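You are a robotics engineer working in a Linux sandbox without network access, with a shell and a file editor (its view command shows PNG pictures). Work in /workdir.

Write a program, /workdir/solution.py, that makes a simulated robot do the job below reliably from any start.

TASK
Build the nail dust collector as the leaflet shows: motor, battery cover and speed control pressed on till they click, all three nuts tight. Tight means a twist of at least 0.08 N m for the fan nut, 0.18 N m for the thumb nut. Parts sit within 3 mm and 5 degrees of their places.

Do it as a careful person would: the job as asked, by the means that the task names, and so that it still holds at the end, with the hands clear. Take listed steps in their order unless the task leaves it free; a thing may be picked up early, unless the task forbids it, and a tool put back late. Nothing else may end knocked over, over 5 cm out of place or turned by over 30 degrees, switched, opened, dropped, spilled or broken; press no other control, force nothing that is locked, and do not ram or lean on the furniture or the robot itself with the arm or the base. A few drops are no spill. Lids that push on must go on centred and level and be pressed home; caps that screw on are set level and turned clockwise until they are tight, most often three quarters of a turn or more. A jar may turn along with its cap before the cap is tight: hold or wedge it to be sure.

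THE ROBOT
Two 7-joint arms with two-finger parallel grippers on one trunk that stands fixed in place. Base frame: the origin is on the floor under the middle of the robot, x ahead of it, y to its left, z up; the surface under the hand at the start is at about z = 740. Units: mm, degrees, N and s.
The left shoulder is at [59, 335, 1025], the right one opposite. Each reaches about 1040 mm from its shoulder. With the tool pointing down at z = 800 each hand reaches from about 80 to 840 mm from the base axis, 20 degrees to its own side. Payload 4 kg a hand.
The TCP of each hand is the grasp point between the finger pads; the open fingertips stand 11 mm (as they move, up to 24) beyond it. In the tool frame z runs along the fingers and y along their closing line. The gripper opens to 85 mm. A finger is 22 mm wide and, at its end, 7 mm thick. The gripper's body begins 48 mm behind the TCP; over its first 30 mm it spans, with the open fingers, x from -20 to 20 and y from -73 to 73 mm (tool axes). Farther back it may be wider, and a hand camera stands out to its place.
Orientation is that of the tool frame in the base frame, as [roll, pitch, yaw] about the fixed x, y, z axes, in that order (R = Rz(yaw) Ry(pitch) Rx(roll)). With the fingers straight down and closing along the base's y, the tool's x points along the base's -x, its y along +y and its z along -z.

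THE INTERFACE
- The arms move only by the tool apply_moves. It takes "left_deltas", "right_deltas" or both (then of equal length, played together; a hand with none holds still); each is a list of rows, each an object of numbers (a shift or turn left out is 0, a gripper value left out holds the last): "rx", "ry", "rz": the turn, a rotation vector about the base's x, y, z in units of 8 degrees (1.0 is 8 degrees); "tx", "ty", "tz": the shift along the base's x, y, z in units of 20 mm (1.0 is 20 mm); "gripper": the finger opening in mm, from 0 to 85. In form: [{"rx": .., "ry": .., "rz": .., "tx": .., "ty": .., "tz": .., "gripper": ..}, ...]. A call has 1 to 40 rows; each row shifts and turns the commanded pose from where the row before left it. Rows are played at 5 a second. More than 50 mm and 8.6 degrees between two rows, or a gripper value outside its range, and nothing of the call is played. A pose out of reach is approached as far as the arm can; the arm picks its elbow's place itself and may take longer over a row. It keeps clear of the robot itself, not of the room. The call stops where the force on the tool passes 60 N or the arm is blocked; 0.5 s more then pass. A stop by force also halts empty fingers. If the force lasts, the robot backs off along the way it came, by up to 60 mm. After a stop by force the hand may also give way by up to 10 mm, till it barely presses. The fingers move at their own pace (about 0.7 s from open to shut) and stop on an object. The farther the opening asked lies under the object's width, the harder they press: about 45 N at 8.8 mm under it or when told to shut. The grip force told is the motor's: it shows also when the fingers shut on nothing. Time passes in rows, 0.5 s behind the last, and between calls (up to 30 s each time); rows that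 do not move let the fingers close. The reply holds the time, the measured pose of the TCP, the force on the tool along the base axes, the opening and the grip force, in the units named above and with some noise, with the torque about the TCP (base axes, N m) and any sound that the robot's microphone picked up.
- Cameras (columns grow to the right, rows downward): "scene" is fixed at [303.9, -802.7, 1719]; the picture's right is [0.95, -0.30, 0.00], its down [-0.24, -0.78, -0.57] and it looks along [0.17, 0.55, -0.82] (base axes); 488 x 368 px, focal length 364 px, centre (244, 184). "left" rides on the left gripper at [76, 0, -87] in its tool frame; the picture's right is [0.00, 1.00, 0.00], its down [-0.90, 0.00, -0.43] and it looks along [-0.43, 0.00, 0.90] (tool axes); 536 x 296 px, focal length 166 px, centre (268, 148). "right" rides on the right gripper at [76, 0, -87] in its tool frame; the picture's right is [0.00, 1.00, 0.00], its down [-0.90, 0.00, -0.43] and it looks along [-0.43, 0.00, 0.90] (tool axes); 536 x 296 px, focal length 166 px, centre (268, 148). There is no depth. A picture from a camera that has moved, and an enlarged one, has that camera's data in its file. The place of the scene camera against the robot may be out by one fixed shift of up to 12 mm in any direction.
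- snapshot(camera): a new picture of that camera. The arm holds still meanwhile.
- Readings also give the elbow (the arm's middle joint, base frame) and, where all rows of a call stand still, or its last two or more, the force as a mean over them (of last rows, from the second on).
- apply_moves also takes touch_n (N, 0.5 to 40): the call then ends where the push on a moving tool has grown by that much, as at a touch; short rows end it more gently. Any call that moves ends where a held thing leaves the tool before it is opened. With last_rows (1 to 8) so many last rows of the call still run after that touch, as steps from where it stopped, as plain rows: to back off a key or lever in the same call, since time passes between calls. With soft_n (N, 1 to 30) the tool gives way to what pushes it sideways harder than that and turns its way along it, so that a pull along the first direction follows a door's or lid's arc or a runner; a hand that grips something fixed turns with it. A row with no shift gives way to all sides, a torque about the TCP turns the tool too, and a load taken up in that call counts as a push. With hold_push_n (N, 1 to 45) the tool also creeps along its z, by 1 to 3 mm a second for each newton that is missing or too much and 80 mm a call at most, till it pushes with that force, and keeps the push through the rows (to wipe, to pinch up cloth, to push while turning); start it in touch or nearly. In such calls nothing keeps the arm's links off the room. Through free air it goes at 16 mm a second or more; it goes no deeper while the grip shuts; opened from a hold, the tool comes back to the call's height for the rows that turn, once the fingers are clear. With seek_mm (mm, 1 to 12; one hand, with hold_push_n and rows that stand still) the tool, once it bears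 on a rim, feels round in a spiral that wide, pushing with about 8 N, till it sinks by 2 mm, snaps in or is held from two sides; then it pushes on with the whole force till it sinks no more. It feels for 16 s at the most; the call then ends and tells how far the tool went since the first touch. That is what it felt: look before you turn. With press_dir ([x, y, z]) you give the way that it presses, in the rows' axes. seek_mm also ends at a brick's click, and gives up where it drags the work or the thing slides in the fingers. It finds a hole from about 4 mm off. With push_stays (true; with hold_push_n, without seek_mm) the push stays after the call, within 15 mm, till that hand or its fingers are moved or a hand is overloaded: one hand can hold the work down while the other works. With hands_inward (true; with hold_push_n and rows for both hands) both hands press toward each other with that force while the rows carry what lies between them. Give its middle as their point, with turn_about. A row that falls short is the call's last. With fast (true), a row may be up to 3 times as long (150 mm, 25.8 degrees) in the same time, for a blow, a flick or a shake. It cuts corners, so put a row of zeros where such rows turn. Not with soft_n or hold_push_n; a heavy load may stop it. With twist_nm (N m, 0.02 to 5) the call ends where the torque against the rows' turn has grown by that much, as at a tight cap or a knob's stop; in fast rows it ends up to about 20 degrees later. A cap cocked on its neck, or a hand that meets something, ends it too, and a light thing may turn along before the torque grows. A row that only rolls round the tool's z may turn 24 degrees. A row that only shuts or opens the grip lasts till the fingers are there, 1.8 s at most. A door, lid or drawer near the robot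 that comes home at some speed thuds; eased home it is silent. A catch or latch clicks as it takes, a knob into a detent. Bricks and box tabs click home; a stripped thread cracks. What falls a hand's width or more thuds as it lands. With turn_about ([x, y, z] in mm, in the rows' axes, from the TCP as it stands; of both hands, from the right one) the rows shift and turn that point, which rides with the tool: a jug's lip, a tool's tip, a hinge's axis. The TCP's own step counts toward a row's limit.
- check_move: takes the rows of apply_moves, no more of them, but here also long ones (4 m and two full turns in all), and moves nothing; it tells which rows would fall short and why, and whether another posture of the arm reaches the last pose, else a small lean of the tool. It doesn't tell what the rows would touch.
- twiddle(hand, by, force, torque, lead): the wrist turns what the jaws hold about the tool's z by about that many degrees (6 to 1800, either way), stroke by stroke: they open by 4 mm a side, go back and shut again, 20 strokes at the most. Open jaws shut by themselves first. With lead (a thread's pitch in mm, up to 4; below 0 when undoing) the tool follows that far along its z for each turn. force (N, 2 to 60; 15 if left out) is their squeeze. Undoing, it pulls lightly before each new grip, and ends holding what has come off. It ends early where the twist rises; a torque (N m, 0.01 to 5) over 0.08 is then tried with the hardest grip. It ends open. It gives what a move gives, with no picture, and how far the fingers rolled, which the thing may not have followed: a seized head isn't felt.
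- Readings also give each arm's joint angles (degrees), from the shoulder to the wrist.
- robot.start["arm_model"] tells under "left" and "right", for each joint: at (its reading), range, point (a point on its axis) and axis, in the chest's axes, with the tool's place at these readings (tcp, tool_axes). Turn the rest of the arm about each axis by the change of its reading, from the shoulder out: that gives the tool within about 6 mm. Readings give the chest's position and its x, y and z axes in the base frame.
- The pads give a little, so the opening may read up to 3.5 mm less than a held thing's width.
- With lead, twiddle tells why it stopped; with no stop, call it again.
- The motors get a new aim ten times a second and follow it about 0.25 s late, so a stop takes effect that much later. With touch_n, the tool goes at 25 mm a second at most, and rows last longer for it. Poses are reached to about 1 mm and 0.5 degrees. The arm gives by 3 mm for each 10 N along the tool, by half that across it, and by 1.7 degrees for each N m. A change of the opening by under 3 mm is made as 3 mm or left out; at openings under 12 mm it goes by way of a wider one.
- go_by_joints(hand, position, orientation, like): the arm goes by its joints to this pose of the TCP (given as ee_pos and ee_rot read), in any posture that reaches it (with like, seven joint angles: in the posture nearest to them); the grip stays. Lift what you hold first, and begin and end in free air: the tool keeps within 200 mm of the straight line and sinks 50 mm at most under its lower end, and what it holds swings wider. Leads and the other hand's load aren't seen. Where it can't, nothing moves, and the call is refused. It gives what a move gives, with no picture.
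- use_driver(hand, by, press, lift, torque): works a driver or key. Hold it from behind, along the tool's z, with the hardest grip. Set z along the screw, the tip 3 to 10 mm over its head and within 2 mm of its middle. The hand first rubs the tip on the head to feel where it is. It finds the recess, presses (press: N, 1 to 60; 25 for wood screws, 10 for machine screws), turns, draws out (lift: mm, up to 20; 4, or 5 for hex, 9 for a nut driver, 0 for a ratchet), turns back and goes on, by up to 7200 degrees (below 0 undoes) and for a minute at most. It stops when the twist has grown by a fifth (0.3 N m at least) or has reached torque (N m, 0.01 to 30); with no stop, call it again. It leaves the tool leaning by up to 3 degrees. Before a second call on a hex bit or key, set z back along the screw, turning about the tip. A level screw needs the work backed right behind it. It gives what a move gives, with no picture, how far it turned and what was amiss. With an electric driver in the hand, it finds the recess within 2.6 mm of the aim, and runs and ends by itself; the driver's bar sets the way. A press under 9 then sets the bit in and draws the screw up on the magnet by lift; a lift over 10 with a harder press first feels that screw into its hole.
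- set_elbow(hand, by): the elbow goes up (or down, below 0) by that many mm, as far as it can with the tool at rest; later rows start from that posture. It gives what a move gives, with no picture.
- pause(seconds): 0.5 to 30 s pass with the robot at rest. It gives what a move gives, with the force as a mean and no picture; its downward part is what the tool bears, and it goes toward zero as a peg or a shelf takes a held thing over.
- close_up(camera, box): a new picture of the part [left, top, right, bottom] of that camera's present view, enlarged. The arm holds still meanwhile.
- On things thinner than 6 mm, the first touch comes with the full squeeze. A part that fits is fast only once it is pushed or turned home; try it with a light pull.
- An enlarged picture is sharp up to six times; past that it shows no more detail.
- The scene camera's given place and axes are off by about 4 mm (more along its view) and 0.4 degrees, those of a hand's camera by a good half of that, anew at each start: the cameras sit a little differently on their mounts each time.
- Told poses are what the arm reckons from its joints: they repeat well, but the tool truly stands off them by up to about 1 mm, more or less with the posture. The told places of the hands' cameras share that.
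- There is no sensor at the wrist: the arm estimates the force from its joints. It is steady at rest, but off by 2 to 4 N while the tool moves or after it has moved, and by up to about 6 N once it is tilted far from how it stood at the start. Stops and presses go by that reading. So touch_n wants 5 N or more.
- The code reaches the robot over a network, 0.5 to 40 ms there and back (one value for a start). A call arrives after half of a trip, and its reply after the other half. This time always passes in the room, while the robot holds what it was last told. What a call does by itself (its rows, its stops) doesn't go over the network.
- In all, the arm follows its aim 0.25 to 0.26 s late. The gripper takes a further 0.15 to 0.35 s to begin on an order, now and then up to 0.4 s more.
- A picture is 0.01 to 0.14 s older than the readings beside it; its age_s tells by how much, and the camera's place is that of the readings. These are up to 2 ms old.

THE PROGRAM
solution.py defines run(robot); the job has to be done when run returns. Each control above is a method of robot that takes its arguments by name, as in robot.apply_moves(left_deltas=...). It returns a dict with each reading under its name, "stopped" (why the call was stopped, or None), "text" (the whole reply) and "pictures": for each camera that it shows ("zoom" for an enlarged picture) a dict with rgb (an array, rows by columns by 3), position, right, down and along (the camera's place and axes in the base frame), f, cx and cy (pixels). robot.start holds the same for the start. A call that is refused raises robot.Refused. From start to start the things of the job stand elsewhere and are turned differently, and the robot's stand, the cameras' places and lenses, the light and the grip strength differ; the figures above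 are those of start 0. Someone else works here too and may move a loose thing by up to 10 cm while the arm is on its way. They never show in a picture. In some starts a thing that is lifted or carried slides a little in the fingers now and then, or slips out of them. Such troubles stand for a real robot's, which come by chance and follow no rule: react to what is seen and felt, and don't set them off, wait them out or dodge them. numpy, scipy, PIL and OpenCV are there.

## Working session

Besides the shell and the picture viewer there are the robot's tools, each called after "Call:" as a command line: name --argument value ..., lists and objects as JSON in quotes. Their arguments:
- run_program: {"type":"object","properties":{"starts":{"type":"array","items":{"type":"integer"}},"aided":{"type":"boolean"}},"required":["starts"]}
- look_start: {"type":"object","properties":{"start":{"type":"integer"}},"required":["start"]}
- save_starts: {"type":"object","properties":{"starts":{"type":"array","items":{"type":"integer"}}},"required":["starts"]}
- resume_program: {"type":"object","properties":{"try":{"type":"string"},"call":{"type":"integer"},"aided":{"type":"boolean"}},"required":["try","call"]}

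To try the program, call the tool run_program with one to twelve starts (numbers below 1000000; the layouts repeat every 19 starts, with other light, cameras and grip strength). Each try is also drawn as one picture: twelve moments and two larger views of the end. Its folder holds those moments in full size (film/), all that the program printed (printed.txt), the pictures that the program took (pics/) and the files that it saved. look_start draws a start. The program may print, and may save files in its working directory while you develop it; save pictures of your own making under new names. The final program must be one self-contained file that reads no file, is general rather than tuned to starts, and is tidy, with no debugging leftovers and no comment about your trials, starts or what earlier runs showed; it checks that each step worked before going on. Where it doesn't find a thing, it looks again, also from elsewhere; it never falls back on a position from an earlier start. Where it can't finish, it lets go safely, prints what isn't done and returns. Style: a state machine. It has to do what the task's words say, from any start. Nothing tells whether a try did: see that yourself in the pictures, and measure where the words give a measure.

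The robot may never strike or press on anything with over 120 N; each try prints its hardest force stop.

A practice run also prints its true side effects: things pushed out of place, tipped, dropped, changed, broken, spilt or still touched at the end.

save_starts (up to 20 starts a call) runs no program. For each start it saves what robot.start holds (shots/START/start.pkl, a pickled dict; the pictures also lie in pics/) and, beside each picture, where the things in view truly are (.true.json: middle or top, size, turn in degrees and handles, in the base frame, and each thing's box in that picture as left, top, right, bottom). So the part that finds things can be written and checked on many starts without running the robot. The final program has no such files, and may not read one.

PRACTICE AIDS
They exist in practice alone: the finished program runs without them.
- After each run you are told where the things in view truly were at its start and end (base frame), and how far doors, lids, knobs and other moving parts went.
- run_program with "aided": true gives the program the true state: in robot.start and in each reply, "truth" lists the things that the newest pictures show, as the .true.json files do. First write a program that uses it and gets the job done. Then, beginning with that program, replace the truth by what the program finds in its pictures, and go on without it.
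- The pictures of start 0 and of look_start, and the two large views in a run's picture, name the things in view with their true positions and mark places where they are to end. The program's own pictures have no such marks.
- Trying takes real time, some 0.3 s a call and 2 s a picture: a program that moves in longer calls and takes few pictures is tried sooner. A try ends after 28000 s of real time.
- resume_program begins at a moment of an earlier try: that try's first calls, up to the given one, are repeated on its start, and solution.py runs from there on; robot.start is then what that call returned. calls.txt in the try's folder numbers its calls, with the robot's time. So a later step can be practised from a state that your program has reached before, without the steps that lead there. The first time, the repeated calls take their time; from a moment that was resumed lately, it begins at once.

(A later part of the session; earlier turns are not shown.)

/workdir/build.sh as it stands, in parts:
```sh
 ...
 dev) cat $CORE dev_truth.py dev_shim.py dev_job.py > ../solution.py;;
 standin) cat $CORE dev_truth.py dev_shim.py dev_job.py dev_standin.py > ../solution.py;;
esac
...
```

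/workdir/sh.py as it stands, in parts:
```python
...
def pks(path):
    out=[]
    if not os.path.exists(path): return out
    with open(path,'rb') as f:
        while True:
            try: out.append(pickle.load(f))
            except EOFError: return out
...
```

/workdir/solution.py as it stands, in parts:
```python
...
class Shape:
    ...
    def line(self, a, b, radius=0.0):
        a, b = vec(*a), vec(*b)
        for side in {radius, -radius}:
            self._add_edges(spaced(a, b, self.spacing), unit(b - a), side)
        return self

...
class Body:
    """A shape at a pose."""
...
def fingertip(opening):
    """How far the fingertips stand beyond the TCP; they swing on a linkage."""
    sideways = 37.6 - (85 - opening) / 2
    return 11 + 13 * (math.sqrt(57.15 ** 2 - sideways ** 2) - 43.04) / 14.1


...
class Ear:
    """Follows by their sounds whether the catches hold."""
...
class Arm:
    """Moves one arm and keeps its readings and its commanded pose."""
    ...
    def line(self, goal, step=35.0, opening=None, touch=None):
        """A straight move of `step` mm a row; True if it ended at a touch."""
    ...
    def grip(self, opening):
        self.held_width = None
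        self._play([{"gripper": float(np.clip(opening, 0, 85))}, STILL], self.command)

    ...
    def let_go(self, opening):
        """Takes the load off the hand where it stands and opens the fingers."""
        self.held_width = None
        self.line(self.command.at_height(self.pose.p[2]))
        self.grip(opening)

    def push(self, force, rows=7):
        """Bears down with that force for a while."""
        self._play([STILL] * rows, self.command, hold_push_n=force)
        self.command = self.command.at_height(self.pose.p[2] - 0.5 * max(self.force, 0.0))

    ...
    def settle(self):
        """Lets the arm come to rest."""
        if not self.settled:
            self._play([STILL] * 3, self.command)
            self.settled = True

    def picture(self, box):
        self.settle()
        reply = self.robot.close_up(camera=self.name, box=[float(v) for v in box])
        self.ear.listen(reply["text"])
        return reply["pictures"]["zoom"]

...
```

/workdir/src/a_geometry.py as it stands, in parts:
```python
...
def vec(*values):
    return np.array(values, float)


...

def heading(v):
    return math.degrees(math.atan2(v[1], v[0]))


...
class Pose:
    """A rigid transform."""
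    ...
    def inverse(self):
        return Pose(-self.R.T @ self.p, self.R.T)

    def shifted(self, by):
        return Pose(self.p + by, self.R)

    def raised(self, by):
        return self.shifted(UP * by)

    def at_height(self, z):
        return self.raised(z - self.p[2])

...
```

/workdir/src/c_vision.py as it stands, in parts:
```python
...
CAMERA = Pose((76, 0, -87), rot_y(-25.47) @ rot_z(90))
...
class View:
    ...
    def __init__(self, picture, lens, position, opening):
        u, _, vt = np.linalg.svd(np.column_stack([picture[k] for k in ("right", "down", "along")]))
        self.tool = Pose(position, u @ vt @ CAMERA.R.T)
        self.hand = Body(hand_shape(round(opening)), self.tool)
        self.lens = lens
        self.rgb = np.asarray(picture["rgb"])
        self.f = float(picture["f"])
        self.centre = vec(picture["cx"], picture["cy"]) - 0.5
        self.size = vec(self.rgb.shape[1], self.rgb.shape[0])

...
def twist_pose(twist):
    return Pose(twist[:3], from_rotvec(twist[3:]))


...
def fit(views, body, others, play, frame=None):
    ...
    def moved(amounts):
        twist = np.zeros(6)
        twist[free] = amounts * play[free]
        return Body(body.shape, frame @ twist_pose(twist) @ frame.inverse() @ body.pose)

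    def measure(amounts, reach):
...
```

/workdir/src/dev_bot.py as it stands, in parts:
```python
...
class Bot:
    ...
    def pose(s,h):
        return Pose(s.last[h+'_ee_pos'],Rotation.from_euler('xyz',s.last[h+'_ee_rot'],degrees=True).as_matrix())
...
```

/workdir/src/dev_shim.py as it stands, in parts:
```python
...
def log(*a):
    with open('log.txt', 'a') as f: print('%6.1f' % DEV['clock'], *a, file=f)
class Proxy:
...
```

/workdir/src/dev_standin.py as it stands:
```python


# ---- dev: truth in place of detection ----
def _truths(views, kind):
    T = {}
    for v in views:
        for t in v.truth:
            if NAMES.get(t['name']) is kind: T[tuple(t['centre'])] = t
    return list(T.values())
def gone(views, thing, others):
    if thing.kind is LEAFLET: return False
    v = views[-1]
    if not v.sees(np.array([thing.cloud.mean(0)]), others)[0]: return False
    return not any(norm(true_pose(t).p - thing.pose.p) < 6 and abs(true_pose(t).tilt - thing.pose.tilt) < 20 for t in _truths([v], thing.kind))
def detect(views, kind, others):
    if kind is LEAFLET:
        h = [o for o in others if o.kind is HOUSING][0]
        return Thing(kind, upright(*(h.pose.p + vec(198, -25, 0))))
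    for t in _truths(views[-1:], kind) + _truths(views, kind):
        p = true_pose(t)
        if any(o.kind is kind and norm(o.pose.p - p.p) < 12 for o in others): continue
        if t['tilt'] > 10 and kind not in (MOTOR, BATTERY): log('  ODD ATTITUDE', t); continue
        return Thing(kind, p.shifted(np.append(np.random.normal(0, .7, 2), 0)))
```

View /workdir/v/a.png

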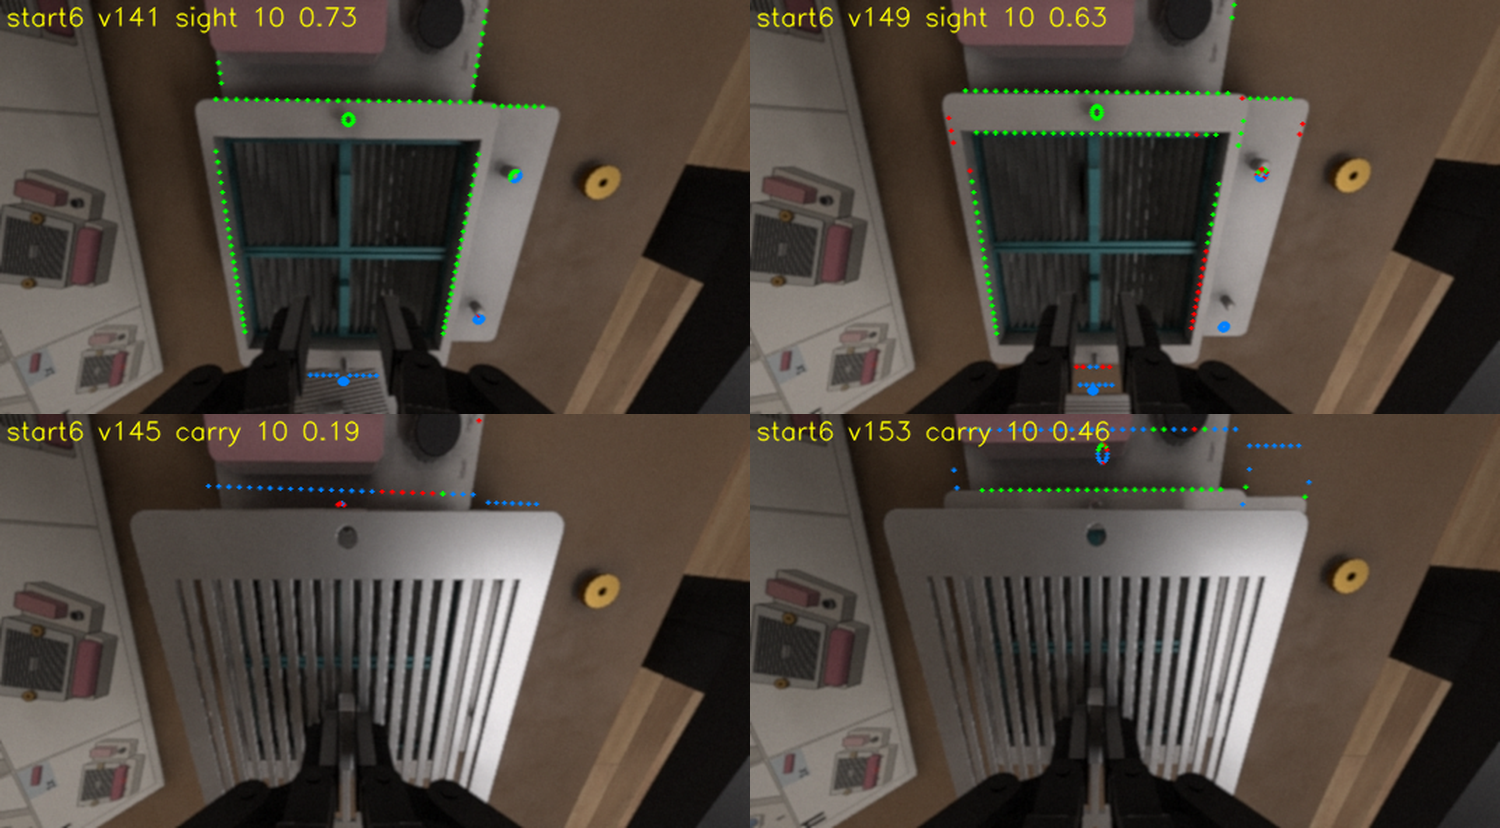

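```bash
cd /workdir && python3 - <<'E'
from sh import *
F=[f for f in pks('runs/023_start6/fits.pks') if f['kind']=='housing']
print(['%.0e'%np.abs(f['out'][1]@f['out'][1].T-np.eye(3)).max() for f in F])
E
python3 - <<'E'
p='/workdir/src/a_geometry.py'; s=open(p).read()
s=s.replace('''def heading(v):''','''def orthonormal(matrix):
    """The rotation nearest to a matrix."""
    u, _, vt = np.linalg.svd(matrix)
    return u @ vt


def heading(v):''')
open(p,'w').write(s)
p='/workdir/src/c_vision.py'; s=open(p).read()
s=s.replace('''        u, _, vt = np.linalg.svd(np.column_stack([picture[k] for k in ("right", "down", "along")]))
        self.tool = Pose(position, u @ vt @ CAMERA.R.T)
''','''        axes = orthonormal(np.column_stack([picture[key] for key in ("right", "down", "along")]))
        self.tool = Pose(position, axes @ CAMERA.R.T)
''')
s=s.replace('''        return Body(body.shape, frame @ twist_pose(twist) @ frame.inverse() @ body.pose)
''','''        pose = frame @ twist_pose(twist) @ frame.inverse() @ body.pose
        return Body(body.shape, Pose(pose.p, orthonormal(pose.R)))
''')
open(p,'w').write(s)
p='/workdir/build.sh'; s=open(p).read()
s=s.replace(" standin) cat $CORE dev_truth.py dev_shim.py dev_job.py dev_standin.py > ../solution.py;;"," exp) cat $CORE dev_truth.py dev_shim.py dev_exp.py > ../solution.py;;")
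open(p,'w').write(s)
E
cat > src/dev_exp.py <<'E'


def run(robot):
    r = Proxy(robot); ear = Ear(); arm = Arm(r, 'left', ear); ear.latched = False
    def truth(tag):
        o = r.snapshot(camera='left')
        log('TRUTH', tag, [(t['name'], t['centre'], t['foot_top_z'], t['tilt']) for t in o['truth'] if t['name'] in ('fan motor', 'collector housing')], [l for l in o['text'].splitlines() if 'heard' in l])
    truth('touch')
    for f in (20, 32, 45): arm.push(f)
    truth('pushed')
    for _ in range(2):
        arm.line(arm.command.shifted(arm_force(r) * vec(.15, .15, 0))); arm.settle()
    truth('lateral out')
    arm.push(3); arm.let_go(46); arm.settle(); truth('open')
    top = arm.pose.p[2] - fingertip(36) - 8 + 43 + fingertip(0)
    arm.line(arm.command.at_height(top + 12), step=10); arm.grip(0); truth('shut')
    arm.line(arm.command.at_height(top - 6), step=2.5, touch=6)
    for f in (20, 32, 45): arm.push(f)
    truth('tamped'); arm.push(3); arm.line(arm.command.raised(20), step=5); truth('end')
def arm_force(r):
    return vec(*r.pause(seconds=0.5)['left_ft_force'])
E
./build.sh exp
```

```text
['1e-14', '4e-14', '1e-13', '3e-13', '1e-12', '3e-12', '9e-12', '3e-11', '8e-11', '2e-10', '7e-10', '2e-09', '6e-09', '2e-08', '6e-08', '2e-07', '5e-07', '2e-06', '5e-06', '1e-05', '4e-05', '1e-04', '4e-04', '1e-03', '1e-03', '3e-03', '1e-02', '3e-02', '9e-02', '3e-01', '3e-01', '1e+00']
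1841 solution.py
```

Call:
resume_program --try "023_start7" --call 95 --aided true

```text
start 7: the program ran to its end; ended at 218 s after 28 calls; force stops 0; side effects: none; picture: runs/024_start7/film.png
truly, at the start (base frame, mm): fan wheel middle [457.0, 352.0, 748.0], turned 109.0 degrees; battery middle [703.0, -149.0, 772.0], turned -11.0 degrees; battery middle [756.0, -105.0, 772.0], turned 128.0 degrees; battery middle [579.0, -367.0, 772.0], turned -47.0 degrees; pleated filter middle [490.0, -181.0, 752.0], turned -94.0 degrees; pleated filter middle [465.0, -300.0, 752.0], turned -84.0 degrees; top grille middle [654.0, 312.0, 748.0], turned 0.0 degrees; wrist pad middle [807.0, -372.0, 755.0], turned 27.0 degrees; fan motor middle [450.0, 223.0, 758.0], turned 46.0 degrees; fan nut middle [407.0, 124.0, 746.0], turned -34.0 degrees; battery cover middle [598.0, -293.0, 756.0], turned -178.0 degrees; speed control middle [392.0, -91.0, 748.0], turned -140.0 degrees; thumb nut middle [390.0, 59.0, 746.0], turned -113.0 degrees; thumb nut middle [450.0, -375.0, 746.0], turned 52.0 degrees; collector housing middle [565.0, -1.0, 788.0], turned -90.0 degrees; battery rack middle [655.0, -210.0, 751.0], turned -90.0 degrees
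truly, at the end (base frame, mm): fan wheel middle [457.0, 352.0, 748.0], turned 109.0 degrees; battery middle [703.0, -149.0, 772.0], turned -11.0 degrees; battery middle [756.0, -105.0, 772.0], turned 128.0 degrees; battery middle [579.0, -367.0, 772.0], turned -47.0 degrees; pleated filter middle [490.0, -181.0, 752.0], turned -94.0 degrees; pleated filter middle [465.0, -300.0, 752.0], turned -84.0 degrees; top grille middle [654.0, 312.0, 748.0], turned 0.0 degrees; wrist pad middle [807.0, -372.0, 755.0], turned 27.0 degrees; fan motor middle [589.0, 35.0, 769.0], turned -31.0 degrees; fan nut middle [407.0, 124.0, 746.0], turned -34.0 degrees; battery cover middle [598.0, -293.0, 756.0], turned -178.0 degrees; speed control middle [392.0, -91.0, 748.0], turned -140.0 degrees; thumb nut middle [390.0, 59.0, 746.0], turned -113.0 degrees; thumb nut middle [450.0, -375.0, 746.0], turned 52.0 degrees; collector housing middle [564.0, 0.0, 788.0], turned -90.0 degrees; battery rack middle [655.0, -210.0, 751.0], turned -90.0 degrees
```

```bash
cd /workdir && ls && ls runs | tail -20
```

```text
build.sh
devfit.py
dv.py
fith.py
last.sh
lg.sh
lib0.py
mont.py
pics
runs
sh.py
shots
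showstarts.py
solution.py
src
start0
t1.py
t_cal.py
t_col.py
t_det.py
t_det2.py
t_det3.py
t_fk.py
t_p2.py
t_parts.py
t_plan.py
t_t2.py
t_t3.py
t_t4.py
t_tune.py
t_v.py
v
021_start15
021_start16
021_start3
021_start8
021_start9
022_start0
022_start13
022_start14
022_start17
022_start3
022_start4
022_start5
022_start9
023_start1
023_start10
023_start11
023_start2
023_start6
023_start7
024_start7
```

```bash
cd /workdir && cat lg.sh && cat src/dev_exp.py && cut -c1-260 runs/024_start7/log.txt | tail -60
```

```text
#!/bin/bash
# lg.sh run [from-pattern] [n]
f=/workdir/runs/$1/log.txt
if [ -n "$2" ]; then awk -v p="$2" 'f||$0~p{f=1;print}' $f | head -${3:-60}; else cat $f; fi | cut -c1-${W:-220}


def run(robot):
    r = Proxy(robot); ear = Ear(); arm = Arm(r, 'left', ear); ear.latched = False
    def truth(tag):
        o = r.snapshot(camera='left')
        log('TRUTH', tag, [(t['name'], t['centre'], t['foot_top_z'], t['tilt']) for t in o['truth'] if t['name'] in ('fan motor', 'collector housing')], [l for l in o['text'].splitlines() if 'heard' in l])
    truth('touch')
    for f in (20, 32, 45): arm.push(f)
    truth('pushed')
    for _ in range(2):
        arm.line(arm.command.shifted(arm_force(r) * vec(.15, .15, 0))); arm.settle()
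    truth('lateral out')
    arm.push(3); arm.let_go(46); arm.settle(); truth('open')
    top = arm.pose.p[2] - fingertip(36) - 8 + 43 + fingertip(0)
    arm.line(arm.command.at_height(top + 12), step=10); arm.grip(0); truth('shut')
    arm.line(arm.command.at_height(top - 6), step=2.5, touch=6)
    for f in (20, 32, 45): arm.push(f)
    truth('tamped'); arm.push(3); arm.line(arm.command.raised(20), step=5); truth('end')
def arm_force(r):
    return vec(*r.pause(seconds=0.5)['left_ft_force'])
   0.0 TRUTH touch [('fan motor', [590.0, 34.0, 769.0], [747.0, 791.0], 0), ('collector housing', [565.0, -1.0, 788.0], [740.0, 837.0], 0)] []
 189.4    #2 l apply 7r d(0.0 0.0 0.0 rz0) {'hold_push_n': 20} -> [590.5  33.1 777.4] yaw -44.8 ln 0.3 F [-4.9  3.  18.8] Mz 0.24 w 35.5/31   
 191.3    #3 l apply 7r d(0.0 0.0 0.0 rz0) {'hold_push_n': 32} -> [590.9  32.7 776.6] yaw -44.7 ln 0.3 F [-9.6  5.  31.2] Mz 0.27 w 35.5/30   
 193.2    #4 l apply 7r d(0.0 0.0 0.0 rz0) {'hold_push_n': 45} -> [590.9  32.7 776.6] yaw -44.7 ln 0.3 F [-14.1   7.7  43.9] Mz 0.27 w 35.5/31   
 193.2 TRUTH pushed [('fan motor', [591.0, 34.0, 769.0], [747.0, 791.0], 1), ('collector housing', [565.0, -1.0, 788.0], [740.0, 837.0], 0)] []
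 194.3    #6 r pause  {'seconds': 0.5} -> [ 298.9 -479.9 1000.7] yaw 0.1 ln 0.1 F [ 2.   0.5 -0.3] Mz 0.12 w 85.0/0 q[-22   0  10 116   0  64  32]  
 195.0    #7 l apply 1r d(-2.1 1.2 0.0 rz0)  -> [590.8  32.7 776.6] yaw -44.7 ln 0.4 F [-11.5   5.4  42.5] Mz 0.29 w 35.5/30   
 196.1    #8 l apply 3r d(0.0 0.0 0.0 rz0)  -> [590.8  32.7 776.6] yaw -44.7 ln 0.4 F [-11.5   5.4  42.4] Mz 0.29 w 35.5/30   
 197.1    #9 r pause  {'seconds': 0.5} -> [ 298.9 -479.9 1000.6] yaw 0.1 ln 0.1 F [ 1.7  0.6 -0.2] Mz 0.12 w 85.0/0 q[-22   0  10 116   0  64  32]  
 197.8    #10 l apply 1r d(-1.7 0.8 0.0 rz0)  -> [590.8  32.8 776.6] yaw -44.7 ln 0.7 F [-7.8  3.6 40.9] Mz 0.27 w 35.5/31   
 198.9    #11 l apply 3r d(0.0 0.0 0.0 rz0)  -> [590.7  32.8 776.7] yaw -44.7 ln 0.8 F [-7.8  3.6 40.7] Mz 0.27 w 35.5/30   
 198.9 TRUTH lateral out [('fan motor', [591.0, 34.0, 769.0], [747.0, 791.0], 0), ('collector housing', [565.0, -1.0, 788.0], [740.0, 837.0], 0)] []
 200.9    #13 l apply 7r d(0.0 0.0 0.0 rz0) {'hold_push_n': 3} -> [589.6  33.2 777. ] yaw -44.7 ln 0.9 F [ 5.1 -4.   1.8] Mz 0.21 w 35.5/31   
 201.6    #14 l apply 1r d(0.0 0.0 0.9 rz0)  -> [588.7  33.8 776.7] yaw -44.7 ln 0.9 F [ 4.4 -3.9  1.1] Mz 0.16 w 35.5/30   
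 203.3    #15 l apply 2r d(0.0 0.0 0.0 rz0) g46  -> [588.8  33.8 776.7] yaw -44.7 ln 0.9 F [ 0.  -1.8  0.5] Mz 0.16 w 46.4/0   
 204.4    #16 l apply 3r d(0.0 0.0 0.0 rz0)  -> [588.8  33.8 776.8] yaw -44.7 ln 0.9 F [-0.1 -1.8  0.5] Mz 0.16 w 46.4/0   
 204.4 TRUTH open [('fan motor', [589.0, 35.0, 769.0], [747.0, 791.0], 0), ('collector housing', [564.0, 0.0, 788.0], [740.0, 837.0], 0)] []
 206.0    #18 l apply 5r d(0.0 0.0 48.0 rz0)  -> [585.5  35.4 822.8] yaw -45.1 ln 0.1 F [ 0.1 -0.1  0.7] Mz -0.02 w 46.4/0   
 207.5    #19 l apply 2r d(0.0 0.0 0.0 rz0) g0  -> [585.5  35.4 823. ] yaw -45.0 ln 0.1 F [ 0.  -0.1  0.6] Mz -0.02 w 0.0/28   
 207.5 TRUTH shut [('fan motor', [589.0, 35.0, 769.0], [747.0, 791.0], 0), ('collector housing', [564.0, 0.0, 788.0], [740.0, 837.0], 0)] []
 209.0    #21 l apply 8r d(0.0 0.0 -18.0 rz0) {'touch_n': 6} -> [586.3  35.1 815.6] yaw -45.0 ln 0.1 F [0.7 0.  1.4] Mz 0.15 w 0.0/28  STOP:stopped in row 5 (left hand): the force on the tool changed by as much 
 210.9    #22 l apply 7r d(0.0 0.0 0.0 rz0) {'hold_push_n': 20} -> [588.7  33.4 815.3] yaw -45.0 ln 0.9 F [-2.8  1.6 20.4] Mz 0.17 w 0.0/26   
 212.8    #23 l apply 7r d(0.0 0.0 0.0 rz0) {'hold_push_n': 32} -> [588.8  33.5 815.2] yaw -45.1 ln 1.1 F [-6.2  3.8 32.1] Mz 0.15 w 0.0/25   
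 214.8    #24 l apply 7r d(0.0 0.0 0.0 rz0) {'hold_push_n': 45} -> [588.9  33.4 815.2] yaw -44.9 ln 1.1 F [-11.8   7.2  44.9] Mz 0.24 w 0.0/25   
 214.8 TRUTH tamped [('fan motor', [591.0, 34.0, 769.0], [746.0, 792.0], 4), ('collector housing', [564.0, 0.0, 788.0], [740.0, 837.0], 0)] []
 216.7    #26 l apply 7r d(0.0 0.0 0.0 rz0) {'hold_push_n': 3} -> [586.8  35.  815.6] yaw -45.1 ln 0.3 F [ 1.5 -0.9  3.8] Mz 0.09 w 0.0/28   
 218.0    #27 l apply 4r d(0.0 0.0 20.0 rz0)  -> [585.9  35.2 834.1] yaw -45.0 ln 0.1 F [ 0.8  0.  -0.1] Mz 0.03 w 0.0/28   
 218.0 TRUTH end [('fan motor', [589.0, 35.0, 769.0], [747.0, 791.0], 0), ('collector housing', [564.0, 0.0, 788.0], [740.0, 837.0], 0)] []
```

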